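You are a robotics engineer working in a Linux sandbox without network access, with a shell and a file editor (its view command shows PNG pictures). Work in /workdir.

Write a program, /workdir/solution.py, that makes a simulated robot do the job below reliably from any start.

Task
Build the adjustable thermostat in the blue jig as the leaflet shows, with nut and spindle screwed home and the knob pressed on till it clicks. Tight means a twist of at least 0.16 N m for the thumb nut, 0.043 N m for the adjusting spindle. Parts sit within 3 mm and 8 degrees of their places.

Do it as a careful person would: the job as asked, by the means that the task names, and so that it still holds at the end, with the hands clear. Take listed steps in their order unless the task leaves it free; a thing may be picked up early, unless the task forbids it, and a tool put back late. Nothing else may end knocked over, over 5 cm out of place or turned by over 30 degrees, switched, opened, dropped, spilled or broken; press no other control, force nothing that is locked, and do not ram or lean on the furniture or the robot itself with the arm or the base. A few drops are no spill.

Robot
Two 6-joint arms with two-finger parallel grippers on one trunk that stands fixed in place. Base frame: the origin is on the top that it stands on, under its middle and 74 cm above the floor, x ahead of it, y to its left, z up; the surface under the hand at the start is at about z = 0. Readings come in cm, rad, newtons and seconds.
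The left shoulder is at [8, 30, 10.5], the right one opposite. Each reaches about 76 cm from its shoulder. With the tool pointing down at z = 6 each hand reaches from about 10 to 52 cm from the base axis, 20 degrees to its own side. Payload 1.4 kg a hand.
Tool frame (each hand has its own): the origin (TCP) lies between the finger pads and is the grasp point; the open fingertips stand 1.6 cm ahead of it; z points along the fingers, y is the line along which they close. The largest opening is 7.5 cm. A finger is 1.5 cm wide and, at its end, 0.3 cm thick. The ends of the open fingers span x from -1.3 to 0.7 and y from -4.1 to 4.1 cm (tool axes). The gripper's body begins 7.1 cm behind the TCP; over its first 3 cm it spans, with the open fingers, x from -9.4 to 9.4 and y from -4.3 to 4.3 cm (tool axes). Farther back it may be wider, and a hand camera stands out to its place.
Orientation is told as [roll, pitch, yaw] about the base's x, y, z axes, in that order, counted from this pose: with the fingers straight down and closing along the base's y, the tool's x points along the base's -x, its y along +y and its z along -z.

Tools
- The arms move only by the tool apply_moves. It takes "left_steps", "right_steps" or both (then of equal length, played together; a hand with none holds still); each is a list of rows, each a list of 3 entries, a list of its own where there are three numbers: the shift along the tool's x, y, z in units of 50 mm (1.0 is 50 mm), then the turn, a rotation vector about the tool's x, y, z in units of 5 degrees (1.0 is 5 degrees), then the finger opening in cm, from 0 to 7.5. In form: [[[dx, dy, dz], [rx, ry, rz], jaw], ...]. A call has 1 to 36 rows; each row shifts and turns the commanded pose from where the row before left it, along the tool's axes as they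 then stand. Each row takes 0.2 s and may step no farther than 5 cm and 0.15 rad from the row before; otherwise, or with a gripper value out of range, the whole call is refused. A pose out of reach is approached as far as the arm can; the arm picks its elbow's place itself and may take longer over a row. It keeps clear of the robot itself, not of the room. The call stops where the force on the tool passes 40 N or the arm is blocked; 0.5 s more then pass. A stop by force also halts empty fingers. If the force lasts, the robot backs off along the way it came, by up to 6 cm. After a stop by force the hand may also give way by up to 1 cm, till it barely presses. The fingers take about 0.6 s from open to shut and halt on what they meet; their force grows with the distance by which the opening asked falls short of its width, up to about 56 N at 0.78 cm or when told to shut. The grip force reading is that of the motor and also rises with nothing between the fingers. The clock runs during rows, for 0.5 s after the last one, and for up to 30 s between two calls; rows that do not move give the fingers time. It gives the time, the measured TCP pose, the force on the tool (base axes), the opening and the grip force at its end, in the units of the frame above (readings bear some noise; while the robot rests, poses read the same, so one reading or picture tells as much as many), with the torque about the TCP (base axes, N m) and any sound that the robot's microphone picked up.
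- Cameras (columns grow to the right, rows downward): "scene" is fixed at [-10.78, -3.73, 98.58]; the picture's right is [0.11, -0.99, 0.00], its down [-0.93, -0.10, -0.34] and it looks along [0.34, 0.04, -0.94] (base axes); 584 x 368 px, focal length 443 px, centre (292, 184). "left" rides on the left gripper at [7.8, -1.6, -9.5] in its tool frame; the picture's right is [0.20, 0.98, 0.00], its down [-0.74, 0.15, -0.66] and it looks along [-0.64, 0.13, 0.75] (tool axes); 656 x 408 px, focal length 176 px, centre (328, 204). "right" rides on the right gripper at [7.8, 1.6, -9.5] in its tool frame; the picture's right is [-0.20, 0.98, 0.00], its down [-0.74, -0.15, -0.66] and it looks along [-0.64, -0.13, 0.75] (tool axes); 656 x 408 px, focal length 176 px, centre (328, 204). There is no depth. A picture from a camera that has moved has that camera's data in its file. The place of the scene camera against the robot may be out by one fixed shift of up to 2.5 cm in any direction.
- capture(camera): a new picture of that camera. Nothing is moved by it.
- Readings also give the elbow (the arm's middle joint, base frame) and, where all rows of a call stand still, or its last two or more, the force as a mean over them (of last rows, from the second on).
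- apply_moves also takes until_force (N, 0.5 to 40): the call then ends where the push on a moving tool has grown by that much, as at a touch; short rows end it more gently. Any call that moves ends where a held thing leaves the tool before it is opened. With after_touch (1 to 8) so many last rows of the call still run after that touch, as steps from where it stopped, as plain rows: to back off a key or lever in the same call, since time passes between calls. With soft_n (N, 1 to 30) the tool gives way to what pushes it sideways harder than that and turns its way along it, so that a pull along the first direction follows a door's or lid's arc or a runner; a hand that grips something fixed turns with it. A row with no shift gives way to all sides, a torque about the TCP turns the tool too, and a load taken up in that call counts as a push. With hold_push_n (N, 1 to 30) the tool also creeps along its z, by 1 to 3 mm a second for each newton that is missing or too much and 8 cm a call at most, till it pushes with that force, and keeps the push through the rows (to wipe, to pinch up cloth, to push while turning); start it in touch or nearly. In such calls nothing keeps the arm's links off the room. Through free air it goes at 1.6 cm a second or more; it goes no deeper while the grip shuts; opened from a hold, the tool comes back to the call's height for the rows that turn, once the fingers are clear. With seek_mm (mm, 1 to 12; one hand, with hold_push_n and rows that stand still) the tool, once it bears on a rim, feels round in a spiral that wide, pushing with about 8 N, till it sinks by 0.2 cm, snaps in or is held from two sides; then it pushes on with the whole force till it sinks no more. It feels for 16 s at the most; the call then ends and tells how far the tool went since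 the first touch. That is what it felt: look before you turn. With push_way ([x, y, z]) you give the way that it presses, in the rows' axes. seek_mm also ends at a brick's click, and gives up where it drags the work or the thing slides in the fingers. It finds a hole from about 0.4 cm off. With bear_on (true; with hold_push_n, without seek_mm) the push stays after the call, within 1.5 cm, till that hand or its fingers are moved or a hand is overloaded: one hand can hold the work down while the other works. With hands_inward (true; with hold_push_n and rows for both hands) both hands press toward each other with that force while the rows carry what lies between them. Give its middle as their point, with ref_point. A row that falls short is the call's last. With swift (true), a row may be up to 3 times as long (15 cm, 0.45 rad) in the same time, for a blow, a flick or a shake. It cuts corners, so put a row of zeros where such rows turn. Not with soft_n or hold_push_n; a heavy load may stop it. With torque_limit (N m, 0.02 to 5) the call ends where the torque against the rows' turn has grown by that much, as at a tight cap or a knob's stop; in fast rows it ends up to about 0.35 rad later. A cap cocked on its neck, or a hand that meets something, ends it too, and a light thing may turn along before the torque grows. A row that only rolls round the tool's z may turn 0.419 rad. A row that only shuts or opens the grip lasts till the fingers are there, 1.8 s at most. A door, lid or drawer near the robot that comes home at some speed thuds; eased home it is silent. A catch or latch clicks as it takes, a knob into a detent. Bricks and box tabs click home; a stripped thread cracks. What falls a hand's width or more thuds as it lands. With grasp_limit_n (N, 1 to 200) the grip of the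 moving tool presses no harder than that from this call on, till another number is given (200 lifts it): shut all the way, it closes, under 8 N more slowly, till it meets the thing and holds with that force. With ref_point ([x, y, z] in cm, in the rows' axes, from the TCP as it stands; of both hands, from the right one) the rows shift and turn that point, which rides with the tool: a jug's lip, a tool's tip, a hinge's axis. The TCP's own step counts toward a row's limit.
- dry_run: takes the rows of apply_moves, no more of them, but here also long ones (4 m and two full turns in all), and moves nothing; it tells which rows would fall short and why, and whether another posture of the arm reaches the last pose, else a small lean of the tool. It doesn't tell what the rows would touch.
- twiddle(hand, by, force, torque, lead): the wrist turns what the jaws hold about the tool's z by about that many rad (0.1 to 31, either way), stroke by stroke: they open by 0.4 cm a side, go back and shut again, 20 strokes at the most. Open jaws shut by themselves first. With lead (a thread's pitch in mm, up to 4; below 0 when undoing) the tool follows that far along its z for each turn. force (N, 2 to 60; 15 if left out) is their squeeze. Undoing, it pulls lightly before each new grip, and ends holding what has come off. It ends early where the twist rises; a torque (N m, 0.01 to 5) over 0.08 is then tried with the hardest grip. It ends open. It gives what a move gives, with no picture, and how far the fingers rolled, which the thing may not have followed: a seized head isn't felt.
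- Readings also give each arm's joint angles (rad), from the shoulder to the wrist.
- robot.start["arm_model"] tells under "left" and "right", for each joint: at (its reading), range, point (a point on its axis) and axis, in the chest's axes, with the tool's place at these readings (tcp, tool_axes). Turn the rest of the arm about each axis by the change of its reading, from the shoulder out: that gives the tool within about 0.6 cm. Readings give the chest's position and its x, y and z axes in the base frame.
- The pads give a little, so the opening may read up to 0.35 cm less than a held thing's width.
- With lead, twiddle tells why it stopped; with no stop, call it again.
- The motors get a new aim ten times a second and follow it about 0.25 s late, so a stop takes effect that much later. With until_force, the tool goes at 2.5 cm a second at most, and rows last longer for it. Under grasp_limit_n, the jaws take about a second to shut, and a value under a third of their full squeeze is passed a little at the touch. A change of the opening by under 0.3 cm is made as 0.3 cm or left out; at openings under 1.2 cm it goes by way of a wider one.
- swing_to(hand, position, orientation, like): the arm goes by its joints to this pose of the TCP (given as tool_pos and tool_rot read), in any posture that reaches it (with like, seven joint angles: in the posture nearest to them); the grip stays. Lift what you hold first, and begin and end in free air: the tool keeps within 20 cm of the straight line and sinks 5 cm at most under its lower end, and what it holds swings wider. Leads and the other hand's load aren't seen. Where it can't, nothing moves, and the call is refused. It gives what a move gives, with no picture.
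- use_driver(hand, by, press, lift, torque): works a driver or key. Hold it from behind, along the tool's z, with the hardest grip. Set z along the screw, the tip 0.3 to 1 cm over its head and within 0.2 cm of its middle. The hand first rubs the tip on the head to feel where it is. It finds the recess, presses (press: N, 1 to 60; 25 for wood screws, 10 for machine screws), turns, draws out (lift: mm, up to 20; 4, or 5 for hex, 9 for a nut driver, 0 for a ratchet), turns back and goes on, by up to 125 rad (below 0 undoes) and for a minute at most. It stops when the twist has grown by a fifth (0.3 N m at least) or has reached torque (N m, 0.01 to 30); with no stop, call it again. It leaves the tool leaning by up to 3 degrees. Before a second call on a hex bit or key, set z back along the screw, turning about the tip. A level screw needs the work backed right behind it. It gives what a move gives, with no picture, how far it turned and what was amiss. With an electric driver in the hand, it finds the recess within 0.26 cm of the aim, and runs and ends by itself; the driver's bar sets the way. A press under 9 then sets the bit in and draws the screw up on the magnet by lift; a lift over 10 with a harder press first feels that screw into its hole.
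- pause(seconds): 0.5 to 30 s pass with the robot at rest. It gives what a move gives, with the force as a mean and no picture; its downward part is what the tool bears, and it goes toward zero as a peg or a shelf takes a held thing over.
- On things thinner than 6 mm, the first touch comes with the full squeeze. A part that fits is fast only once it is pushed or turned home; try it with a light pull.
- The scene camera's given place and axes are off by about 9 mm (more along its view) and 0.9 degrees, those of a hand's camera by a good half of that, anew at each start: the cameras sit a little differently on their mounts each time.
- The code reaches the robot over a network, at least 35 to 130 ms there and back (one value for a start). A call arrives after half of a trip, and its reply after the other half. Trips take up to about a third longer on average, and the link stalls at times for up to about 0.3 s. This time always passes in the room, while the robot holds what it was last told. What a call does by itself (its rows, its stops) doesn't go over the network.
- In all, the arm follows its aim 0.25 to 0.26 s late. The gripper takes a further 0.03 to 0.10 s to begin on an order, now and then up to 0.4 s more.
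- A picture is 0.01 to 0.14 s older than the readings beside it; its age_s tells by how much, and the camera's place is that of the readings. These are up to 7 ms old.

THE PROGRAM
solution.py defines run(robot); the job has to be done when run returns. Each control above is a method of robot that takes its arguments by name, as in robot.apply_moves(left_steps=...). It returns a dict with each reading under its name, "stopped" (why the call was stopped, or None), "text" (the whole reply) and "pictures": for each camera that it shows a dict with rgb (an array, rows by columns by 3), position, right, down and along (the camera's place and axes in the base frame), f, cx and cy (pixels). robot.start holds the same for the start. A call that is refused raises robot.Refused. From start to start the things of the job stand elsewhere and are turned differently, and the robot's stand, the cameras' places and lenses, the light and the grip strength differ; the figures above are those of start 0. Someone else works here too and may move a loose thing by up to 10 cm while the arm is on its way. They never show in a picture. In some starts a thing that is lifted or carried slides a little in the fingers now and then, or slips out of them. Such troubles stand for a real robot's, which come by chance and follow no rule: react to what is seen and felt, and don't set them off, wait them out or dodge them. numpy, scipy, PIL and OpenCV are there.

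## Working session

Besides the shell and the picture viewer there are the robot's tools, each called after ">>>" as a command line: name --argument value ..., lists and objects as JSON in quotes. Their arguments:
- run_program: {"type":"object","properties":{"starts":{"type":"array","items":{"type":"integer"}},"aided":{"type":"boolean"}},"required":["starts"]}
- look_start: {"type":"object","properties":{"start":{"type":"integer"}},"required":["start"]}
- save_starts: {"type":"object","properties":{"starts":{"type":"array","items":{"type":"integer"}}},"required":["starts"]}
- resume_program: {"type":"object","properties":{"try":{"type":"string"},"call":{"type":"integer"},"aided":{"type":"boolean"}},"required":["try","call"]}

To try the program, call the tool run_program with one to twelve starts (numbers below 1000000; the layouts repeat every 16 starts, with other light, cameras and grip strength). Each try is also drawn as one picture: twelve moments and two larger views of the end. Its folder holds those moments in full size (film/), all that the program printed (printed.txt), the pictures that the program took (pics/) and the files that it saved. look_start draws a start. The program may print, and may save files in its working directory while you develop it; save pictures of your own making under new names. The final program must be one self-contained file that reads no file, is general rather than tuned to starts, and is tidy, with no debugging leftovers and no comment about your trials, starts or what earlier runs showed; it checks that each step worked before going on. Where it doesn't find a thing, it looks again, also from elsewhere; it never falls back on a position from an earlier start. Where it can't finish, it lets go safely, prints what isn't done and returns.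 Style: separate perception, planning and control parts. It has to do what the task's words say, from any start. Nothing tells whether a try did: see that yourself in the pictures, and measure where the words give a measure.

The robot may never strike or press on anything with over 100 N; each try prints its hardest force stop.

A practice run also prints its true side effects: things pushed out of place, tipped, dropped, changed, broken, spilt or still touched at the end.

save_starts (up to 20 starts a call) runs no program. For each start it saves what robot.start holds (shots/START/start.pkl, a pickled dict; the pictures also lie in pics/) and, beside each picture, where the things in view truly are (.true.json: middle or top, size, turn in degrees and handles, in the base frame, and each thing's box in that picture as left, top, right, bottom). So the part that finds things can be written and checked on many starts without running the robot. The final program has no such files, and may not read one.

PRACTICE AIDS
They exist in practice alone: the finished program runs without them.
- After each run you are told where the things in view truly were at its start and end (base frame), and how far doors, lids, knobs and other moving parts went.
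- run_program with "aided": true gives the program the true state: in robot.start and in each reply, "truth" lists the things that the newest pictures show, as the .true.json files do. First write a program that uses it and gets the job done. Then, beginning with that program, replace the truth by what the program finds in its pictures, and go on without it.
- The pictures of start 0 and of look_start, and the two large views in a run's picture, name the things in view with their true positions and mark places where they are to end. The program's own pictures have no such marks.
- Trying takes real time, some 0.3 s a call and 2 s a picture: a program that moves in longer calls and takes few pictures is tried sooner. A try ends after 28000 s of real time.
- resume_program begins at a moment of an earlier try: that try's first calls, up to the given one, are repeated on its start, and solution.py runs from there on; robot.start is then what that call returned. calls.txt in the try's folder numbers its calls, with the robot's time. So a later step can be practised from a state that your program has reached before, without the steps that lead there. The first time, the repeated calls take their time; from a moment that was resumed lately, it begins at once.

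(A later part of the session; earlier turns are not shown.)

```bash
cd /workdir && cat src/i_job.py
```

```text
from h_plan import *
# =============================================================================
# Planning: the job, step by step
# =============================================================================

# Each part goes over or into the mouth of a guide.  Heights count from the bracket's foot: that of the
# part's seat, that at which it is let go, and that at which it is clear of everything.
Step = collections.namedtuple("Step", "name guide mouth seat release clear")
STUD, SLEEVE, SHAFT = (STUD_X, 0, STUD_TOP), (0, 0, 2.08), (0, 0, 4.68)
STEPS = (Step("bracket", "jig", (0, 0, 2.19), 0.0, 0.0, 0.3),
         Step("bimetal", "bracket", STUD, 0.5, 0.9, 4.2),
         Step("pin", "bimetal", (CUP_X, 0, CUP_TOP), 0.65, 0.75, 2.8),
         Step("tube", "bracket", STUD, 0.62, 1.4, 4.2),
         Step("spacer", "tube", SLEEVE, 0.62, 1.5, 4.2),
         Step("copper", "tube", SLEEVE, 1.24, 1.6, 4.2),
         Step("spacer", "tube", SLEEVE, 1.36, 1.85, 4.2),
         Step("brass", "tube", SLEEVE, 1.98, 2.28, 4.2),
         Step("spacer", "tube", SLEEVE, 2.1, 2.28, 4.2),
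         Step("bridge", "bracket", STUD, 2.75, 2.9, 4.2),
         Step("washer", "bracket", STUD, 2.94, 3.4, 4.2),
         Step("nut", "bracket", STUD, 3.58, 3.7, 4.2),
         Step("spindle", "bridge", (BUSH_X, 0, BUSH_TOP), 3.0, 3.05, 4.3),
         Step("ring", "spindle", SHAFT, 5.45, 6.05, 7.2),
         Step("knob", "spindle", SHAFT, 5.87, 6.7, 7.2))

# A thread's pitch, the height of its part when home, that of the fingertips over the part's foot, the grip,
# and the twist in N m to be read.  The grip slips before the thread can strip.
Thread = collections.namedtuple("Thread", "pitch home bite grip twist")
THREADS = {"nut": Thread(0.08, 3.1, 0.5, 40.0, 0.25), "spindle": Thread(0.1, 2.48, 2.22, 26.0, 0.08)}
HOLD_DOWN = 6.0      # keeps the bracket in its pocket against the twist

OVERVIEWS = np.array([(0.45, -0.44, 1.33, 1.39, np.pi / 2, 1.72), (0.18, -0.37, 1.89, 1.42, np.pi / 2, 0.63),
                      (0.14, -0.53, 1.92, 1.39, np.pi / 2, -1.0), (-0.5, -0.44, 1.5, 1.39, np.pi / 2, 0.0)])
GRIP_FORCE = 20.0
ROUGH = np.array([0.12, 0.12, 0.15, 0.03, 0.03, 0.03])
GRIPPING = np.array([0.06, 0.03, 0.05, 0.015, 0.025, 0.025])


class Failure(Exception):
    """The job cannot be finished."""


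class Job:
    def __init__(self, robot):
        self.scene = Scene(robot)
        self.rig, self.belief, self.planner = self.scene.rig, self.scene.belief, Planner(self.scene)
        self.stack = []

    # ---- getting about ----

    def go(self, arm, posture):
        for margin in ROUTE_MARGIN * np.array([1.0, 1.0, 0.6, 0.3]):
            route = self.planner.route(arm, posture, margin=margin)
            with contextlib.suppress(Balk):
                if route:
                    return arm.glide(route)
        raise Setback(f"there is no clear way for the {arm.side} arm")

    def park(self, *arms):
        for arm in sorted(arms, key=lambda arm: -arm.hand.place[2]):
            if np.abs(arm.q - PARKED).max() > 0.1:
                self.go(arm, PARKED)

    def go_over(self, arm, hand, heights):
        """Takes the hand to the first of these heights over the pose that is in easy reach."""
        postures, margins = arm.posture(np.array([raised(hand, height) for height in heights]))
        self.go(arm, postures[np.argmax(np.minimum(margins, 0.06))])

    def go_and_see(self, arm, sights, distances, elevations, **wishes):
        """Takes the arm's camera to where it sees these points, if it can."""
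        for _ in range(2):
            route = self.planner.viewpoint(arm, sights, distances, elevations, **wishes)
            with contextlib.suppress(Balk):
                if route:
                    arm.glide(route)
                    return True
        return False

    def rise(self, arm, height):
        """Lifts the hand straight up, at first in fine steps."""
        start = arm.hand.world
        for lift in (0.35, 0.8):
            arm.settle(arm.hand, raised(start, lift), np.array([0.06, 0.06, 0.2, 0.03, 0.03, 0.03]), 2)
        postures, margins = arm.posture(np.array([raised(start, lift) for lift in np.linspace(0.8, height, 6)]))
        arm.glide([arm.q + postures[max(0, (margins > 0.04).sum() - 1)] - postures[0]], pace=1.0)

    def servo(self, arm, frame, goal, tolerance, watchers, tries=4):
        """Moves and looks in turn till the frame is seen to be at the goal."""
        for _ in range(tries):
            arm.settle(frame, goal(), tolerance)
            self.scene.look(*watchers)
            if (np.abs(miss_of(frame, goal())) < 1.4 * tolerance).all():
                return True
        return False

    # ---- getting to know the table ----

    def set_up(self):
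        for arm in self.rig.arms:
            arm.relax()
            arm.glide([arm.q - 0.35 * np.eye(6)[1], PARKED])
            for gap in (MAX_GAP, 3.0, 0.0):
                arm.open(gap)
                self.scene.fit_fingers(arm)
        views = []
        for swing, least_match in ((0.0, 0.8), (-0.2, 0.72), (0.15, 0.64), (-0.1, 0.56)):
            for arm in self.rig.arms:
                for posture in OVERVIEWS:
                    arm.glide([posture + swing * np.eye(6)[0]])
                    views.append(self.scene.keep_view(arm))
                arm.glide([PARKED])
            if self.scene.find_scenery(views, least_match):
                return
        raise Setback("the jig, the board and the rack are not to be seen")

    def open_table(self):
        """The cells in which a part may lie within reach."""
        feet = [arm.foot for arm in self.rig.arms]
        in_reach = np.any([around(foot.place, 54.0) for foot in feet], axis=0)
        standing = footprint([*feet, self.scene.trunk]) | grown(footprint(self.scene.leaflets), 1.5)
        return in_reach & (CELLS[..., 0] > -3) & (CELLS[..., 0] < FAR_EDGE) & ~standing

    def survey(self, area, sharpness, distances, elevations):
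        """Takes stills till they show the area with so many pixels to the cm, as far as the arms get."""
        stills, points, lacking = [], at_level(CELLS, 1.0), area.copy()
        (left, right), across, few = self.rig.arms, CELLS[..., 1], min(10 / CELL ** 2, 0.2 * area.sum())
        for arm, share in ((left, across > -4), (right, across < 12), (left, across > -12)):
            while (lacking & share).any():
                crowd = cv2.GaussianBlur(np.float32(lacking & share), (0, 0), 5 / CELL) * (lacking & share)
                middle = CELLS[np.unravel_index(crowd.argmax(), crowd.shape)]
                sights = points[lacking & around(middle, 12.0)]
                if len(sights) <= few:
                    break
                share = share & ~around(middle, 6.0)
                self.park(self.rig.other(arm))
                if self.go_and_see(arm, sights[::len(sights) // 40 + 1], distances, elevations):
                    stills.append(self.scene.still(arm))
                    lacking &= stills[-1].sample(points)[1] < sharpness
        return stills

    def find_parts(self, names, area, attitudes, least_score):
        """Looks for these parts in the area, and more closely where it is in doubt."""
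        self.park(*self.rig.arms)
        known = self.scene.to_strangers
        self.scene.to_strangers = known * ~area
        try:
            stills = self.survey(area, 6.0, (18, 27), (0.9, 1.4))
        finally:
            self.scene.to_strangers = known
        for tries_left in (2, 1, 0):
            results = [(name, *self.scene.identify(stills, name, attitudes(name), area, least_score))
                       for name in sorted(names, key=BY_SIZE.index)]
            if not self.stack and len(names) > 1:
                self.scene.note_strangers(stills)
            doubtful = [result for result in results if result[2] and tries_left]
            for name, _, doubts in doubtful:
                for where in doubts:
                    stills += self.survey(around(carry(where, SHAPES[name].middle), 2.0), 8.0, (13, 18), (0.75, 1.15))
            names = [name for name, _, _ in doubtful]
            for part in filter(None, (part for _, part, _ in doubtful)):
                self.scene.parts.remove(part)

    def take_stock(self):
        area = self.open_table() & around(self.scene.fixtures["jig"].place - (0, 8, 0), 40.0)
        self.find_parts([step.name for step in STEPS], area, lambda name: ["lying" if name == "spindle" else "upright"], LIKELY)

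    def loose(self, name):
        return next((part for part in self.scene.parts if part.name == name and part not in self.stack), None)

    def search(self, name, last_seen):
        """Finds a part that has gone astray: first where it was last, then all over the table."""
        count = len(self.scene.parts)
        for radius, least_score in ((13.0, LIKELY + 0.1), (100.0, LIKELY)):
            self.find_parts([name], self.open_table() & around(last_seen, radius), attitudes_of, least_score)
            if len(self.scene.parts) > count:
                return self.scene.parts[-1]
        raise Setback(f"the {name} is nowhere to be seen")

    # ---- places in the thermostat ----

    def guide(self, step):
        return next(thing for thing in (self.scene.fixtures["jig"], *self.stack) if thing.name == step.guide)

    @property
    def foot(self):
        """The pose of the bracket, or of its place in the jig."""
        return self.stack[0].world if self.stack else self.scene.fixtures["jig"].world @ pose(JIG_FLOOR * UP)

    def mouth(self, step):
        """Where the guide's mouth is, in the bracket's axes."""
        return carry(inverse(self.foot) @ self.guide(step).world, step.mouth)

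    def on_guide(self, step, height, aligned=False):
        """The pose of the step's part at this height; `aligned` turns it like the square tube."""
        yaw = wrap(yaw_of(inverse(self.foot) @ self.guide(step).world), np.pi / 2) if step.guide == "tube" else 0.0
        return self.foot @ pose((*self.mouth(step)[:2], height), yaw * aligned)

    def height_of(self, part):
        return carry(inverse(self.foot), part.place)[2]

    # ---- handling ----

    def pick(self, part, way):
        arm, tip = way.arm, Frame(pose(TIP * UP), way.arm.hand)
        arm.open(way.width + SPARE_GAP)
        self.go_over(arm, part.world @ way.hold, (4.0, 3.0, 2.0))
        self.belief.widen(part, spread((0.1, 0.1, 0), 0), np.eye(3))
        if self.scene.shown(self.scene.look(arm), part) < 0.45:
            raise Setback(f"the {part.name} is not where it was")
        for height, tolerance in ((1.6, ROUGH), (0.7, ROUGH * [1, 0.5, 1, 1, 1, 1]), (0.0, GRIPPING)):
            self.servo(arm, tip, lambda: raised(part.world @ way.hold @ tip.local, height), tolerance, [arm], 3)
        arm.shut(GRIP_FORCE)
        if abs(arm.gap - way.width + 0.1) > 0.3:
            raise Setback(f"the fingers missed the {part.name}")
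        self.take(arm, part, way.hold)
        self.scene.look(arm)
        self.rise(arm, 3.0)

    def take(self, arm, part, hold):
        """Notes that the part is in the hand, which has squared it up between the pads."""
        twist = twist_between(hold, inverse(part.world) @ arm.hand.world) * [1, 0, 1, 1, 1, 0]
        part.parent, part.local, arm.load = arm.hand, inverse(hold @ pose(twist[:3], twist[3:])), part
        self.belief.reset(part, spread((0.08, 0.02, 0.06), (0.03, 0.03, 0.015)), arm.hand.world[:3, :3])

    def check_load(self, arm, watchers):
        """Measures anew how the load sits in the fingers."""
        self.belief.widen(arm.load, spread((0.1, 0.01, 0.1), (0.02, 0.05, 0.01)), arm.hand.world[:3, :3])
        if self.scene.shown(self.scene.look(*watchers), arm.load) < 0.3 or arm.gap < 0.1:
            raise Setback(f"the {arm.load.name} is not in the fingers as it was")

    def set_down(self, arm, goal):
        """Lays the load on the table."""
        part = arm.load
        self.go_over(arm, goal @ inverse(part.local), (3.0, 2.0))
        self.check_load(arm, [arm])
        for height in (0.8, 0.05):
            self.servo(arm, part, lambda: raised(goal, height), ROUGH * [2, 2, 0.6, 1.5, 1.5, 3], [arm], 2)
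        self.let_go(arm, raised(part.world, goal[2, 3] - part.place[2]), 0.15)
        self.rise(arm, 3.0 + part.shape.box[1, 2] / 2)
        self.scene.look(arm)

    def let_go(self, arm, where, doubt, parent=None):
        arm.open(arm.gap + 0.7)
        self.scene.rest(arm.load, where, doubt, doubt, parent)
        self.belief.widen(arm.load, spread((0, 0, 0.05), (0.02, 0.02, 0)))
        arm.load = None

    def watch(self, arm, sights, hands):
        """Brings the other hand's camera to where it sees these points from the side, while the arm works."""
        other, along = self.rig.other(arm), unit((arm.camera.place - sights.mean(0)) * [1, 1, 0])
        watching = self.go_and_see(other, sights, (10, 22), (0.15, 0.9), company=hands,
                                   merit=lambda towards: -0.8 * (towards @ along) ** 2 - 0.4 * towards[:, 2])
        return [arm, other] if watching else [arm]

    def loosen(self, part):
        """Allows for what a touch may have shifted."""
        self.belief.widen(part, spread(0.02, 0.01))
        for thing in self.stack:
            play = 0.03 if thing.name == "tube" else 0.005
            self.belief.widen(thing, spread((0.015, 0.015, 0.004), (0.006, 0.004, play * (thing.name not in ROUND))))

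    def thread_on(self, arm, step, spin):
        """Brings the load over the guide and down along it; gives the arms that watch."""
        part, entry = arm.load, self.mouth(step)[2]

        def goal(height, aligned=True):
            return self.on_guide(step, height, aligned) @ spin

        def hand_at(height):
            return goal(height) @ inverse(part.local)
        self.go_over(arm, hand_at(step.clear), (2.5, 1.8, 1.2))
        rim = carry(self.on_guide(step, entry), [(0.5 * np.cos(a), 0.5 * np.sin(a), z) for a in QUARTERS for z in (-0.3, 0.3)])
        sights = np.vstack([rim, carry(goal(entry + 0.2), part.shape.edges[::len(part.shape.edges) // 12, :3])])
        watchers = self.watch(arm, sights, [hand_at(entry + 0.2), hand_at(step.release)])
        self.check_load(arm, watchers)
        yaw = 0.1 if part.name in ROUND else {"bracket": 0.007, "bridge": 0.012}.get(part.name, 0.025)
        fine, loose = np.array([0.025, 0.025, 0.08, 0.03, 0.03, yaw]), np.array([0.06, 0.06, 0.1, 0.04, 0.04, 1.5 * yaw])
        for height in np.arange(step.clear + 0.4, entry + 0.5, -0.9):
            self.servo(arm, part, lambda: goal(height), loose, watchers, 2)
        rest = entry - 0.3 - step.release
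        heights = np.linspace(entry - 0.3, step.release, int(rest / 0.9 + 1.8)) if rest > 0.15 else [step.release]
        for _ in range(4):
            self.servo(arm, part, lambda: goal(entry + 0.18), fine, watchers, 6)
            for height in heights:
                tolerance = np.r_[fine[:2] * (1.4 if height > entry - 0.5 else 2.4), loose[2:]]
                arm.settle(part, goal(height, height > step.release), tolerance, 4)
                self.loosen(part)
                self.scene.look(*watchers)
                if self.height_of(part) > max(height + 0.2, entry - 0.12):
                    break
            else:
                return watchers
            self.check_load(arm, watchers)
        raise Setback(f"the {part.name} does not go onto the {step.guide}")

    def press_home(self, arm, step, spin, watchers):
        """Pushes the load on, harder and harder; tells whether it has clicked."""
        part, sounds = arm.load, self.rig.sounds
        sounds.clear()
        arm.shut(200.0)
        for force in [*range(4, 37, 3)] * 2:
            hand = self.on_guide(step, max(self.height_of(part), step.seat + 0.1) - 0.05) @ spin @ inverse(part.local)
            with contextlib.suppress(Setback):
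                arm.push(part.place, force, arm.posture(hand)[0])
            self.loosen(part)
            self.scene.look(*watchers)
            if any("snap" in sound or "click" in sound for sound in sounds):
                arm.relax()
                return True
        arm.relax()
        return False

    def wind(self, arm, thread, commands, idle, stride):
        """Turns the grip along the commands, till the twist has twice been well over the idle readings."""
        taut, row = 0, 1
        while row < len(commands) and taut < 2:
            rows = commands[row:row + stride]
            twist, row = arm.trace(rows), row + stride
            rise = twist - np.median(idle) if idle else 0.0
            taut = taut + 1 if rise > thread.twist else 0
            if rise > 0.5 * thread.twist:
                stride = 1
            else:
                idle.append(twist)
        return taut == 2

    def screw_home(self, part, step):
        thread, width = THREADS[part.name], CONTACTS[part.name][0][3]

        def hand(lift=0.0):
            return self.on_guide(step, self.height_of(part) + thread.bite + TIP + lift) @ pose(rotation=TOOL_DOWN)
        arm, turns = self.planner.stroke(hand())
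        tip, top, idle = Frame(pose(TIP * UP), arm.hand), part.shape.box[1, 2] - thread.bite, []
        self.park(self.rig.other(arm))
        arm.open(width + 1.2)
        self.go_over(arm, hand() @ turns[0], top + np.array([2.0, 1.5, 1.0]))
        for lift in np.arange(top + 0.5, 0.5, -1.0):
            self.servo(arm, tip, lambda: hand(lift) @ turns[0] @ tip.local, ROUGH, [arm], 2)
        for _ in range(20):
            self.servo(arm, tip, lambda: hand() @ turns[0] @ tip.local, GRIPPING * [1, 1.3, 2, 1.7, 1, 4], [arm])
            to_go = self.height_of(part) - thread.home
            arm.shut(thread.grip)
            sinks = np.linspace(0, 0.6 * thread.pitch, len(turns))
            postures = arm.posture(np.array([hand(-sink) @ turned for sink, turned in zip(sinks, turns)]))[0]
            commands = arm.led(postures) + arm.yielding(postures, part.place, HOLD_DOWN)
            tight = self.wind(arm, thread, commands, idle, 2 if to_go < 0.16 else 4 if to_go < 0.3 else 8)
            arm.trace([arm.q - SAG])
            arm.open(width + 1.2)
            self.scene.rest(part, self.on_guide(step, thread.home + max(to_go - 0.4 * thread.pitch, -0.05)), 0.03, 0, self.stack[0])
            self.belief.widen(part, spread((0, 0, 0.1), (0.02, 0.02, 0)))
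            self.loosen(part)
            self.scene.look(arm)
            if tight and self.height_of(part) < thread.home + 0.2:
                self.rise(arm, top + 1.5)
                return True
            row = np.abs(postures[:, 5] - arm.q[5]).argmin()
            arm.trace(arm.led(arm.posture(hand(0.1) @ turns[max(row, 1)::-1])[0]))
            arm.relax()
            self.scene.look(arm)
        raise Setback(f"the {part.name} does not come tight")

    # ---- the steps ----

    def check_seat(self, part, watchers):
        """Makes sure that the part sits where it has been put, if need be from other sides."""
        arm, sights = watchers[-1], carry(part.world, part.shape.edges[::len(part.shape.edges) // 20, :3])
        for _ in range(3):
            fit = self.scene.look(*watchers)
            if fit.seen(part) >= 10 and self.scene.shown(fit, part) > 0.6:
                return fit
            self.park(self.rig.other(arm))
            side, watchers = unit((arm.camera.place - part.middle) * [1, 1, 0]), [arm]
            self.go_and_see(arm, sights, (9, 16), (0.4, 1.0), merit=lambda towards: -0.8 * (towards @ side) ** 2)
        raise Setback(f"the {part.name} is not on its seat")

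    def fit_part(self, part, step):
        """Takes the part to its seat, by way of the table if one grip will not do."""
        goal, rise = self.on_guide(step, step.release), max(step.clear, STUD_TOP) + 1.0 - step.release
        self.park(*self.rig.arms)
        way = self.planner.transfer(part, part.world, goal, rise)
        if not way:
            way = self.planner.relay(part, goal, rise)
            if not way:
                raise Setback(f"no grip takes the {part.name} to its seat")
            self.pick(part, way)
            self.set_down(way.arm, way.goal)
            return
        arm, spin = way.arm, inverse(goal) @ way.goal
        self.pick(part, way)
        watchers = self.thread_on(arm, step, spin)
        loose = step.name == "knob" and not self.press_home(arm, step, spin, watchers)
        self.let_go(arm, self.on_guide(step, step.seat) @ spin, 0.04, self.stack[0] if self.stack else self.scene.fixtures["jig"])
        with contextlib.suppress(Setback):
            self.rise(arm, rise + 0.5)
        if loose:
            raise Failure("the knob does not click")
        fit = self.check_seat(part, watchers)
        self.stack.append(part)
        return fit

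    def free_hands(self):
        """Lays down what a hand still holds, and lifts the hands clear of the work."""
        for arm in self.rig.arms:
            with contextlib.suppress(Setback):
                if arm.load and arm.gap > 0.15:
                    self.rise(arm, 4.5)
                    spot = next(self.planner.free_spots(arm.load, "upright", arm.load.place))
                    self.set_down(arm, pose((*spot[:2, 3], 0), yaw_of(arm.load.world)))
            if arm.load:
                self.scene.rest(arm.load, arm.load.world, 1.0, 0.5)
            with contextlib.suppress(Setback):
                if arm.load or not arm.jaw:
                    arm.load = None
                    arm.open(arm.gap + 0.7)
                if arm.hand.place[2] < 12:
                    self.rise(arm, 4.5)

    def persist(self, what, action):
        """Repeats an action till it works, freeing the hands after each setback."""
        for _ in range(6):
            try:
                if action():
                    return
            except Setback as setback:
                print(f"Trying again to {what}: {setback}.")
                self.free_hands()
        raise Failure(f"it was not possible to {what}")

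    def carry_out(self, step):
        last_seen = self.foot[:3, 3]

        def fit():
            nonlocal last_seen
            part = self.loose(step.name) or self.search(step.name, last_seen)
            try:
                return self.fit_part(part, step)
            except Setback:
                self.free_hands()
                last_seen = part.place
                self.scene.parts.remove(part)
                raise
        self.persist(f"fit the {step.name}", fit)
        if step.name in THREADS:
            self.persist(f"screw the {step.name} home", lambda: self.screw_home(self.stack[-1], step))

    def withdraw(self):
        self.free_hands()
        for arm in self.rig.arms * 2:
            with contextlib.suppress(Setback):
                self.park(arm)


def run(robot):
    job, steps = Job(robot), list(STEPS)
    try:
        job.set_up()
        job.take_stock()
        while steps:
            job.carry_out(steps[0])
            steps.pop(0)
        print("The thermostat is built.")
    except (Setback, Failure) as reason:
        print(f"Stopped, as {reason}. Not done: {', '.join(step.name for step in steps)}.")
    job.withdraw()
```

```bash
cd /workdir && cat harness.py sol_noscrew.py ed.py mont.py; ls runs; ls runs/026_start8 | head -30
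```

```text
"""Development only: logging, overlays, checkpoints."""
import sys,os,pickle,time,json,glob,traceback
sys.path[:0]=['/workdir/src','/workdir']
import i_job
from i_job import *
np.set_printoptions(precision=2,suppress=True,linewidth=200)
T0=time.time()
class Proxy:
    def __init__(s,robot,calls=0): s.__dict__.update(robot=robot,calls=calls,start=robot.start,Refused=robot.Refused,truth={},last=robot.start); s.note(robot.start)
    def note(s,r):
        tr=r.get('truth') or []
        if isinstance(tr,dict): tr=tr.get('things',[])
        s.now=tr
        for t in tr:
            k=(t['name'],)+(tuple(np.round(t['centre'][:2])) if 'spacer' in t['name'] else ()); s.truth[k]=t
    def __getattr__(s,name):
        f=getattr(s.robot,name)
        def g(**k):
            s.calls+=1; r=f(**k); s.note(r)
            if 'time' in r: s.last=r
            if name not in('capture','dry_run'):
                if r.get('stopped') or any(w in r['text'].lower() for w in ('short','click','crack','thud','sound','hear')):
                    log('TEXT',name,r.get('stopped'),[l for l in r['text'].split('\n') if l and not l.startswith(('left_','right_','chest','time'))],[k for k in r if k not in s.start and k!='truth'])
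            return r
        return g
ROBOT=[None]; LOG=[None]
def log(*a,loud=False):
    if LOG[0] is None: LOG[0]=open('log.txt','w')
    r=ROBOT[0]; line=f"[{r.calls if r else 0} {time.time()-T0:.0f}s] "+' '.join(f'{x:.2f}' if isinstance(x,float) else str(x) for x in a)
    print(line,file=LOG[0],flush=True)
    if loud: print(line)
SH={**{k:v for k,v in SHAPES.items()},'f0':FINGERS[0],'f1':FINGERS[1]}; SHID={id(v):k for k,v in SH.items()}
class P(pickle.Pickler):
    def persistent_id(s,o):
        if isinstance(o,Proxy): return 'robot'
        if isinstance(o,Shape): return SHID.get(id(o))
class U(pickle.Unpickler):
    def persistent_load(s,k): return ROBOT[0] if k=='robot' else SH[k]
def save(name,o):
    with open(name,'wb') as f: P(f).dump(o)
def load(name):
    with open(name,'rb') as f: return U(f).load()
def overlay(c,focus=None,s=3,half=(75,60),dots=True):
    v=c.view; im=cv2.resize(v.rgb[:,:,::-1].astype('u1'),None,fx=s,fy=s,interpolation=cv2.INTER_CUBIC)
    if dots:
      for p,o,k,cl,u in zip(c.pixels,c.offsets,c.contrast,c.clear,c.usable):
        if not u: continue
        col=(0,255,0) if (abs(o)<.8 and k>9) else (0,0,255)
        if not cl: col=(255,255,0) if col[1] else (255,0,255)
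        cv2.circle(im,tuple(int(x) for x in ((p+.5)*s*16-8)),9,col,-1,cv2.LINE_AA,4)
    if focus is not None:
        x,y=np.clip(v.project(focus)[0],half,v.size-half).astype(int); im=im[(y-half[1])*s:(y+half[1])*s,(x-half[0])*s:(x+half[0])*s]
    return np.ascontiguousarray(im[::-1,::-1])
FOCUS=[None]; N=[0]
def safely(hook,*a,**k):
    try: hook(*a,**k)
    except Exception: log('HOOKERROR',traceback.format_exc()[-300:])
def wrap_method(cls,name,after=None,before=None):
    f=getattr(cls,name)
    def g(self,*a,**k):
        if before: safely(before,self,*a,**k)
        t=time.time(); r=f(self,*a,**k)
        if after: safely(after,self,r,time.time()-t,*a,**k)
        return r
    setattr(cls,name,g)
def sig(b,f): return np.sqrt(np.diag(b.of(f)))*[10,10,10,1e3,1e3,1e3]
MM=np.array([10,10,10,1e3,1e3,1e3])
def V(t): return '['+' '.join(f'{x:.1f}' for x in t[:3])+'|'+' '.join(f'{x:.0f}' for x in t[3:])+']'
def after_fit(s,fit,dt,views,*a,**k):
    N[0]+=1; p=FOCUS[0] if FOCUS[0] in s.parts else None; os.makedirs('dbg',exist_ok=True)
    ims=[overlay(c,p.middle,4) if p else overlay(c,None,2) for c in fit.contours]
    im=np.hstack(ims); cv2.putText(im,f'{N[0]} {p.name if p else ""}',(4,16),0,.6,(0,255,255),1); cv2.imwrite(f'dbg/{N[0]:04d}.jpg',im,[1,88])
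    txt=' '.join(f'{b.name[:5]}={fit.match(b):.2f}/{fit.seen(b):.0f}' for b in ([p,s.fixtures['jig']] if p else list(s.fixtures.values())) if fit.seen(b))
    hands=' '.join(a.side[0]+V(fit.moved[a.hand]*MM) for a in s.rig.arms if a.hand in fit.moved)
    if p and p in [a.load for a in s.rig.arms]: txt+=' '+truth_miss(p,s)
    log(f'  look{N[0]}',txt,hands,*(['part',V(fit.moved[p]*MM),'sig',V(sig(s.belief,p))] if p in fit.moved else []))
def before_fit(s,views,*a,**k):
    once=CFG.pop('once',None)
    if CFG.get('keep') or once:
        os.makedirs('dbg',exist_ok=True)
        for v in views: v.__dict__.pop('tints',None)
        save(f'dbg/{N[0]+1:04d}{once or ""}.pkl',(s,views,FOCUS[0]))
CFG={}
def instrument():
    wrap_method(Scene,'fit',after_fit,before_fit)
    wrap_method(Scene,'fit_fingers',lambda s,r,dt,arm:log('fingers',arm.side,arm.gap,r,arm.camera.local[:3,3],sig(s.belief,arm.camera).round(1)))
    st={}
    wrap_method(Arm,'settle',lambda s,r,dt,frame,goal,tol,*a:log('  settle',r,ROBOT[0].calls-st['n'],V(st['m']),'->',V(miss_of(frame,goal)*MM)),lambda s,frame,goal,*a:st.update(n=ROBOT[0].calls,m=miss_of(frame,goal)*MM))
    wrap_method(Arm,'shut',lambda s,r,dt,f:log('shut',s.gap,ROBOT[0].last[s.side+'_grasp_force']))
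    wrap_method(Planner,'route',lambda s,r,dt,arm,goal,*a,**k:log('route',arm.side,len(r or ''),f'{dt:.1f}s',arm.hand_pose(goal)[:3,3].round(1)))
    wrap_method(Planner,'viewpoint',lambda s,r,dt,arm,target,*a,**k:log('viewpoint',arm.side,f'{dt:.1f}s',target.mean(0),None if r is None else (arm.hand_pose(r[-1])@arm.camera.local)[:3,3]-target.mean(0)))
    def tr(s,r,dt,part,start,*a,**k):
        log('transfer',part.name,start[:3,3],f'{dt:.1f}s',st.pop('asked',0),st.pop('no',0),*([None] if r is None else [r.merit,r.arm.side,'contact',carry(r.hold,[0,0,TIP]),'toolz',(start@r.hold)[:3,2],'toolx',(start@r.hold)[:3,0],(r.goal@r.hold)[:3,0]]))
    wrap_method(Planner,'transfer',tr)
    wrap_method(Arm,'objection',lambda s,r,dt,p:r and len(p)!=12 and log('objection',len(p),r[:230]))
    def pl(s,r,dt,step,**k):
        if not CFG.get('pulses'): return
        I=lambda v:' '.join(f'{x*1e3:5.1f}' for x in v); l=ROBOT[0].last
        log('      pulse',I(step),'|',I(s.q-st['q']),'| dz',I(s.dead_zone[(step>0).astype(int),np.arange(6)]/DEAD_ZONE/1e3),l[s.side+'_ft_force'])
    wrap_method(Arm,'_pulse',pl,lambda s,step:st.update(q=s.q.copy()))
    wrap_method(Job,'pick',lambda s,r,dt,part,way:log('PICKED',part.name,way.arm.side,way.arm.gap,near_truth(part)),lambda s,part,*a,**k:FOCUS.__setitem__(0,part))
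    wrap_method(Scene,'_refit',lambda s,r,dt,views,before,fit,sus,doubt,wit:log('REFIT',[f.name for f in sus],fit.match(*wit),'->',r.match(*wit),*[V(r.moved[f]*MM) for f in sus if f in r.moved]))
    def idn(s,r,dt,stills,name,*a):
        log('IDENT',name,len(stills),f'{dt:.1f}s',[f'{g.score:.2f}' for g in st['g'][:3]],len(r[1]),*([r[0].place,f'{np.degrees(yaw_of(r[0].world)):.0f}/{np.degrees(tilt_of(r[0].world)):.0f}',near_truth(r[0],True)] if r[0] else [None]))
    wrap_method(Scene,'identify',idn)
    import g_scene; gp=g_scene.guess_part
    def gp2(*a): st['g']=gp(*a); return st['g']
    g_scene.guess_part=gp2
    def fs(s,r,dt,views,*a):
        log('SCENERY',r,f'{dt:.1f}s',{n:f.place[:2] for n,f in s.fixtures.items()},[(l.place[:2],int(np.degrees(yaw_of(l.world)))) for l in s.leaflets])
    wrap_method(Scene,'find_scenery',fs,lambda s,views,*a:save('scenery.pkl',(s,views)))
    def ns(s,r,dt,stills):
        out=[]
        for x in stills:
            x=copy.copy(x); x.__dict__.pop('tints'); x.__dict__.pop('untold'); out.append(x)
        save('stills.pkl',(s,out,ROBOT[0].truth))
    wrap_method(Scene,'note_strangers',ns)
    def fp(s,r,dt,part,step):
        if r: log('SEATED',part.name,f'match {r.match(part):.2f}/{r.seen(part):.0f}',V(twist_between(s.on_guide(step,step.seat),part.world)*MM),f'h {s.height_of(part):.2f} tilt {np.degrees(tilt_of(part.world)):.1f}',near_truth(part))
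    wrap_method(Job,'fit_part',fp)
    wrap_method(Job,'wind',lambda s,r,dt,arm,th,c,idle,stride:log('WIND',r,stride,f'h {s.height_of(s.stack[-1]):.2f}',st.pop('tw'),near_truth(s.stack[-1])),lambda *a:st.update(tw=[]))
    wrap_method(Arm,'trace',lambda s,r,dt,c:st.get('tw',[]).append(r))
    wrap_method(Arm,'push',lambda s,r,dt,p,f,q:log('PUSH',f,ROBOT[0].last[s.side+'_ft_force'],s.load.place,near_truth(s.load)))
    def co(s,r,dt,step):
        log('DONE',step.name,near_truth(s.stack[-1]),near_truth(s.stack[0])); checkpoint(s,len(s.stack))
    wrap_method(Job,'carry_out',co)
    wrap_method(Job,'take_stock',lambda s,r,dt:checkpoint(s,0))
    def fh(s):
        if sys.exc_info()[1] and sys.exc_info()[1] is not st.get('exc'):
            st['exc']=sys.exc_info()[1]; log('RECOVER',sys.exc_info()[1],near_truth(FOCUS[0]) if FOCUS[0] else ''); checkpoint(s,f'r{ROBOT[0].calls}')
    wrap_method(Job,'free_hands',None,fh)
    wrap_method(Job,'check_load',None,lambda *a:CFG.update(once='load'))
    wrap_method(Job,'check_seat',None,lambda *a:CFG.update(once='seat'))
    wrap_method(Arm,'may_take',lambda s,r,dt,q:st.update(asked=st.get('asked',0)+1,no=st.get('no',0)+(not r)))
def truth_miss(part,scene):
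    ts=[t for t in ROBOT[0].now if NAMES.get(t['name'])==part.name]
    if not ts: return ''
    t=min(ts,key=lambda t:np.linalg.norm(part.middle-t['centre'])); d=t['centre']-part.middle
    return 'HELD[%.0f %.0f %.0f|%.0f/%.0f]'%(*d*10,t['tilt'],np.degrees(tilt_of(part.world)))
def near_truth(part,all=False):
    r=ROBOT[0]; ts=[t for t in (r.truth.values() if all else r.now) if NAMES.get(t['name'])==part.name]
    if not ts: return 'unseen'
    t=min(ts,key=lambda t:np.linalg.norm(part.middle-t['centre'])); return f"T{t['centre']} {t['yaw']:.0f}/{t['tilt']:.0f} z{t['foot_top_z']}"
NAMES={'thermostat bracket':'bracket','bimetal strip':'bimetal','ceramic push pin':'pin','ceramic spacer':'spacer','copper contact blade':'copper','brass contact blade':'brass','steel bridge':'bridge','washer':'washer','red stop ring':'ring','thumb nut':'nut','adjusting spindle':'spindle','black knob':'knob','square ceramic tube':'tube'}
def truth_pose(t):
    n=NAMES[t['name']]; c=np.array(t['centre'],float); y=np.radians(t['yaw'])
    if n=='spindle' and t['tilt']>45: return pose([c[0],c[1],.9],y)@pose(rotation=[0,-np.pi/2,0])@pose([0,0,-2.34])
    return pose([c[0],c[1],1.4 if n=='brass' and t['foot_top_z'][0]>.5 else t['foot_top_z'][0]],y)@pose([-SHAPES[n].middle[0],0,0])
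def start(robot,**cfg):
    CFG.update(cfg); instrument(); ROBOT[0]=Proxy(robot); return ROBOT[0]
def checkpoint(job,name):
    save(f'ck_{name}.pkl',(job,ROBOT[0].calls,ROBOT[0].truth)); log('CHECKPOINT',name,'call',ROBOT[0].calls)
def resume(path):
    job,ROBOT[0].__dict__['calls'],ROBOT[0].__dict__['truth']=load(path); return job
def add_truth_parts(job,truth):
    jig=job.scene.fixtures['jig']; p=jig.place
    true=np.array([27.5 if p[0]>25 else 22.5,np.round((p[1]-1)/5)*5+1,0]); fix=jig.world@inverse(pose(true,-np.pi/2))
    for t in truth.values():
        if t['name'] in NAMES:
            part=job.scene.add_part(NAMES[t['name']],fix@truth_pose(t))
    return fix
def tell(r,side):
    log('REPLY',{k.replace(side+'_',''):v for k,v in r.items() if (k.startswith(side) and 'elbow' not in k) or k in('stopped','time','sound')})
    log('TEXT',' / '.join(l for l in r['text'].split('\n') if not l.startswith(('left_','right_','chest','time')))[:900])
def truths(job,*names):
    r=ROBOT[0]; log('TRUTH',[(NAMES[t['name']],t['centre'],t['yaw'],t['tilt'],t['foot_top_z']) for t in r.now if NAMES.get(t['name']) in names])
import sys; sys.path.insert(0,'/workdir')
from harness import *
def run(robot):
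    robot=start(robot); job=Job(robot)
    try:
        job.set_up(); job.take_stock()
        THREADS.clear()
        for step in STEPS[:12]: job.carry_out(step)
    except Exception: log(traceback.format_exc()[-600:],loud=True)
    log('END',len(job.stack),loud=True)
    job.withdraw()
def sub(path,a,b):
    s=open(path).read(); assert s.count(a)==1,(path,a,s.count(a)); open(path,'w').write(s.replace(a,b))
def between(path,a,b,new):
    s=open(path).read(); i=s.index(a); j=s.index(b,i) if b else len(s); open(path,'w').write(s[:i]+new+s[j:])
A,B,C,D,E_,F,G,H,I=('src/'+n+'.py' for n in 'a_geometry b_models c_fit d_find e_kinematics f_arm g_scene h_plan i_job'.split())
import sys,cv2,numpy as np
run,cols,scale=sys.argv[1],int(sys.argv[2]),float(sys.argv[3])
ims=[cv2.imread(f'runs/{run}/dbg/{int(n):04d}.jpg') for n in sys.argv[4:]]
ims=[cv2.resize(i,None,fx=scale,fy=scale,interpolation=cv2.INTER_AREA) for i in ims]
h,w=max(i.shape[0] for i in ims),max(i.shape[1] for i in ims)
ims=[np.pad(i,((0,h-i.shape[0]),(0,w-i.shape[1]),(0,0))) for i in ims]+[np.zeros((h,w,3),'u1')]*(-len(ims)%cols)
cv2.imwrite('v/m.png',np.vstack([np.hstack(ims[k:k+cols]) for k in range(0,len(ims),cols)]))
002_start1
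003_start0
004_start0
005_start0
006_start0
007_start0
008_start0
009_start0
009_start5
010_start5
011_start5
011_start7
012_start5
013_start5
014_start5
015_start5
016_start5
017_start5
018_start5
019_start5
020_start0
020_start1
020_start2
020_start3
020_start4
020_start6
020_start7
020_start8
021_start12
021_start2
022_start0
022_start1
022_start12
022_start14
022_start15
022_start3
022_start7
022_start9
023_start3
025_start9
026_start10
026_start11
026_start12
026_start13
026_start14
026_start2
026_start3
026_start4
026_start5
026_start6
026_start7
026_start8
calls.txt
ck_0.pkl
ck_1.pkl
ck_2.pkl
ck_r1247.pkl
ck_r1554.pkl
ck_r1857.pkl
ck_r2193.pkl
ck_r657.pkl
ck_r939.pkl
dbg
film
film.png
log.txt
pics
printed.txt
scenery.pkl
solution.py
stills.pkl
```

```bash
cd /workdir && for s in 10 6 7 8 11; do echo "=== $s"; n=$(grep -n "TEXT.*short" runs/026_start$s/log.txt | head -1 | cut -d: -f1); sed -n "$((n-4)),$((n+8))p" runs/026_start$s/log.txt | cut -c1-420; done
```

```text
=== 10
[117 118s] route right 0 0.6s [31.5 -4.3 14.8]
[118 119s] route right 0 1.4s [27.2  5.6 13.1]
[120 121s] route right 4 1.2s [29.9  0.9 15.7]
[120 121s] viewpoint right 5.7s [27.22  1.6   1.  ] [-9.52  1.35 16.96]
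[121 123s] TEXT apply_moves None ["right hand out of reach, approached as far as the arm can: row 34 (row 34: the arm can't take that pose from this posture; short by 1.7 cm and 0.052 rad)", "right joints allow a turn about the tool's z of: [0.0, 0.0]"] ['right hand out of reach, approached as far as the arm can', "right joints allow a turn about the tool's z of"]
[123 126s] route right 0 1.6s [33.   4.8 13.2]
[124 126s] objection 1 right hand would fall short: row 1 (row 1: the arm can't take that pose from this posture; short by 35.6 cm and 2.059 rad; another posture of the arm reaches the last pose)
[124 128s] route right 0 1.8s [30.   2.1 15. ]
[125 129s] route right 0 0.6s [26.9 10.1 13.3]
[126 130s] route right 0 1.1s [27.7  9.9 13.2]
[127 133s] route right 0 2.1s [35.4 11.4 13.5]
[128 135s] route right 0 2.1s [21.5  8.3 13.1]
[129 139s] route right 0 3.3s [34.2  3.9 13.5]
=== 6
[2802 2587s] route right 0 0.4s [ -6.1 -11.5   4.1]
[2803 2587s] objection 1 right hand would fall short: row 1 (row 1: joint 6 at its end (1 is at the shoulder); short by 20.4 cm and 1.274 rad; another posture of the arm reaches the last pose)
[2804 2588s] route right 4 0.6s [ -5.9 -21.7  10.5]
[2804 2588s] viewpoint right 2.3s [  1.35 -21.79   1.  ] [ 1.07  4.57 17.51]
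[2806 2593s] TEXT apply_moves None ["right hand out of reach, approached as far as the arm can: row 18 (row 18: the arm can't take that pose from this posture; short by 0.8 cm and 0.035 rad)", "right joints allow a turn about the tool's z of: [0.0, 0.0]"] ['right hand out of reach, approached as far as the arm can', "right joints allow a turn about the tool's z of"]
[2808 2594s] route right 0 0.5s [ -8.6 -22.6   8.2]
[2809 2594s] route right 0 0.5s [ -7.7 -11.4   6.9]
[2810 2595s] route right 0 0.5s [ -6.3 -16.9   6.7]
[2811 2596s] route right 0 0.5s [ -6.5 -19.4  10.5]
[2812 2597s] route right 0 0.5s [-6.5 -9.9  5.9]
[2813 2598s] route right 0 0.4s [ -5.4 -20.3   9.4]
[2814 2598s] objection 1 right hand would fall short: row 1 (row 1: joint 1 at its end (1 is at the shoulder); short by 19.6 cm and 2.845 rad; another posture of the arm reaches the last pose)
[2814 2598s] route right 0 0.3s [  5.2 -17.5  14.5]
=== 7
[2824 2524s]   look365  r[0.0 0.0 0.0|0 0 0]
[2825 2525s] objection 1 right hand would fall short: row 1 (row 1: the arm would meet the robot's body; short by 27.1 cm and 0.925 rad; another posture of the arm reaches the last pose)
[2826 2525s] route right 4 0.4s [24.9 -7.5 14.4]
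[2826 2525s] viewpoint right 0.8s [ 23.05 -14.56   1.  ] [ 3.05 -3.86 18.27]
[2827 2529s] TEXT apply_moves None ["right hand out of reach, approached as far as the arm can: row 36 (row 36: the arm can't take that pose from this posture; short by 1.7 cm and 0.052 rad)", "right joints allow a turn about the tool's z of: [0.0, 0.0]"] ['right hand out of reach, approached as far as the arm can', "right joints allow a turn about the tool's z of"]
[2829 2529s] objection 1 right hand would fall short: row 1 (row 1: joint 1 at its end (1 is at the shoulder); short by 31.9 cm and 1.117 rad; another posture of the arm reaches the last pose)
[2830 2529s] route right 2 0.2s [ 17.1 -13.6  14. ]
[2830 2529s] viewpoint right 0.5s [ 23.05 -14.56   1.  ] [ -4.77 -10.63  16.24]
[2834 2535s]   look366 jig=0.89/161 board=0.95/188 rack=0.91/167 r[-0.3 -0.6 -0.1|3 -5 -0]
[2836 2536s] route right 3 0.1s [21.3  7.6 13.6]
[2836 2536s] viewpoint right 0.6s [23.32  1.16  1.  ] [ 3.22 -1.43 20.08]
[2839 2540s]   look367 jig=0.96/395 rack=0.93/294 r[-1.4 1.0 -0.1|5 -2 1]
[2840 2540s] objection 1 right hand would fall short: row 1 (row 1: the arm would meet the robot's body; short by 15.2 cm and 0.367 rad; no clear posture reaches the last pose from here; it does with the tool turned by [0.105, -0.244, -0.035] rad about th
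=== 8
[2172 2080s] objection 1 right hand would fall short: row 1 (row 1: the arm would meet the robot's body; short by 16.2 cm and 1.78 rad; another posture of the arm reaches the last pose)
[2173 2080s] objection 24 right hand would fall short: row 10 (row 10: the arm can't take that pose from this posture; short by 7.1 cm and 0.227 rad; another posture of the arm reaches the last pose)
[2174 2081s] route right 4 0.6s [ 13.8 -49.3   3.9]
[2174 2081s] viewpoint right 1.3s [ 20.82 -41.58   1.  ] [-9.31  0.69 10.96]
[2175 2082s] TEXT apply_moves None ["right hand out of reach, approached as far as the arm can: row 15 (row 15: the arm can't take that pose from this posture; short by 1.0 cm and 0.035 rad)", "right joints allow a turn about the tool's z of: [1.047, -1.047]"] ['right hand out of reach, approached as far as the arm can', "right joints allow a turn about the tool's z of"]
[2177 2083s] objection 1 right hand would fall short: row 1 (row 1: the arm can't take that pose from this posture; short by 20.5 cm and 2.705 rad; another posture of the arm reaches the last pose)
[2178 2083s] objection 24 right hand would fall short: row 12, 13, 14, 15, 16, 17, 18, 19, 20, 21, 22, 23, 24 (row 12: the arm would meet the robot's body; short by 0.5 cm and 0.052 rad; another posture of the arm reaches the last pose)
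[2179 2084s] route right 4 0.7s [ 10.7 -41.1   7.2]
[2179 2084s] viewpoint right 1.2s [ 20.82 -41.58   1.  ] [-2.56  7.34 12.2 ]
[2183 2089s]   look318  r[0.0 0.0 0.0|0 0 0]
[2183 2091s] IDENT pin 33 1.9s ['1.00', '0.93', '0.90'] 2 [ 26.34 -36.27  -0.  ] -0/0 T[22.5, 3.6, 3.4] 176/64 z[2.8, 3.9]
[2184 2092s] objection 1 right hand would fall short: row 1 (row 1: the arm would meet the robot's body; short by 9.9 cm and 1.623 rad; another posture of the arm reaches the last pose)
[2185 2092s] route right 4 0.5s [ 22.4 -26.7   3.4]
=== 11
[1659 1501s] objection 24 left hand would fall short: row 9, 10, 11, 12, 13, 14, 15, 16, 17, 18, 19, 20, 21, 22, 23, 24 (row 9: the arm would meet the robot's body; short by 0.5 cm and 0.017 rad; another posture of the arm reaches the last pose)
[1660 1502s] objection 24 left hand would fall short: row 5, 6, 16, 17, 18, 19, 20, 21, 22, 23 (row 5: the arm would meet the robot's body; short by 1.0 cm and 0.052 rad; another posture of the arm reaches the last pose)
[1661 1502s] route left 4 1.2s [-7.2 20.  10.9]
[1661 1502s] viewpoint left 3.5s [ 4.68 25.59  1.  ] [ -6.99 -12.57  18.6 ]
[1662 1503s] TEXT apply_moves None ["left hand out of reach, approached as far as the arm can: row 7 (row 7: the arm would meet the robot's body; short by 0.6 cm and 0.017 rad)", "left joints allow a turn about the tool's z of: [0.873, 0.0]"] ['left hand out of reach, approached as far as the arm can', "left joints allow a turn about the tool's z of"]
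[1664 1504s] objection 1 left hand would fall short: row 1 (row 1: the arm would meet the robot's body; short by 30.8 cm and 1.1 rad; another posture of the arm reaches the last pose)
[1665 1504s] objection 24 left hand would fall short: row 3, 4, 5, 6, 7, 8, 9, 10, 11, 12, 13, 14, 15, 16, 17, 18, 19, 20, 21, 22, 23 (row 3: the arm would meet the robot's body; short by 1.4 cm and 0.052 rad; another posture of the arm reaches the last po
[1666 1504s] objection 24 left hand would fall short: row 2, 3, 4, 5, 6, 7, 8, 9, 10, 11, 12, 13, 14, 15, 16, 17, 18, 19, 20, 21, 22, 23 (row 2: the arm would meet the robot's body; short by 3.1 cm and 0.087 rad; another posture of the arm reaches the last
[1667 1504s] objection 24 left hand would fall short: row 2, 3, 4, 5, 6, 7, 8, 9, 10, 11, 12, 13, 14, 15, 16, 17, 18, 19, 20, 21, 22, 23 (row 2: the arm would meet the robot's body; short by 0.7 cm and 0.017 rad; another posture of the arm reaches the last
[1668 1505s] objection 24 left hand would fall short: row 2, 3, 4, 5, 6, 7, 8, 9, 10, 11, 12, 13, 14, 15, 16, 17, 18, 19, 20, 21, 22, 23 (row 2: the arm would meet the robot's body; short by 3.1 cm and 0.087 rad; another posture of the arm reaches the last
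[1669 1505s] objection 24 left hand would fall short: row 2, 3, 4, 5, 6, 7, 8, 9, 10, 11, 12, 13, 14, 15, 16, 17, 18, 19, 20, 21, 22, 23, 24 (row 2: the arm would meet the robot's body; short by 1.0 cm and 0.035 rad; another posture of the arm reaches the 
[1670 1506s] objection 24 left hand would fall short: row 2, 3, 4, 5, 6, 7, 8, 9, 10, 11, 12, 13, 14, 15, 16, 17, 18, 19, 20, 21, 22, 23, 24 (row 2: the arm would meet the robot's body; short by 3.3 cm and 0.087 rad; another posture of the arm reaches the 
[1671 1506s] objection 24 left hand would fall short: row 2, 3, 4, 5, 6, 7, 8, 9, 10, 11, 12, 13, 14, 15, 16, 17, 18, 19, 20, 21, 22, 23, 24 (row 2: the arm would meet the robot's body; short by 1.1 cm and 0.035 rad; another posture of the arm reaches the 
```

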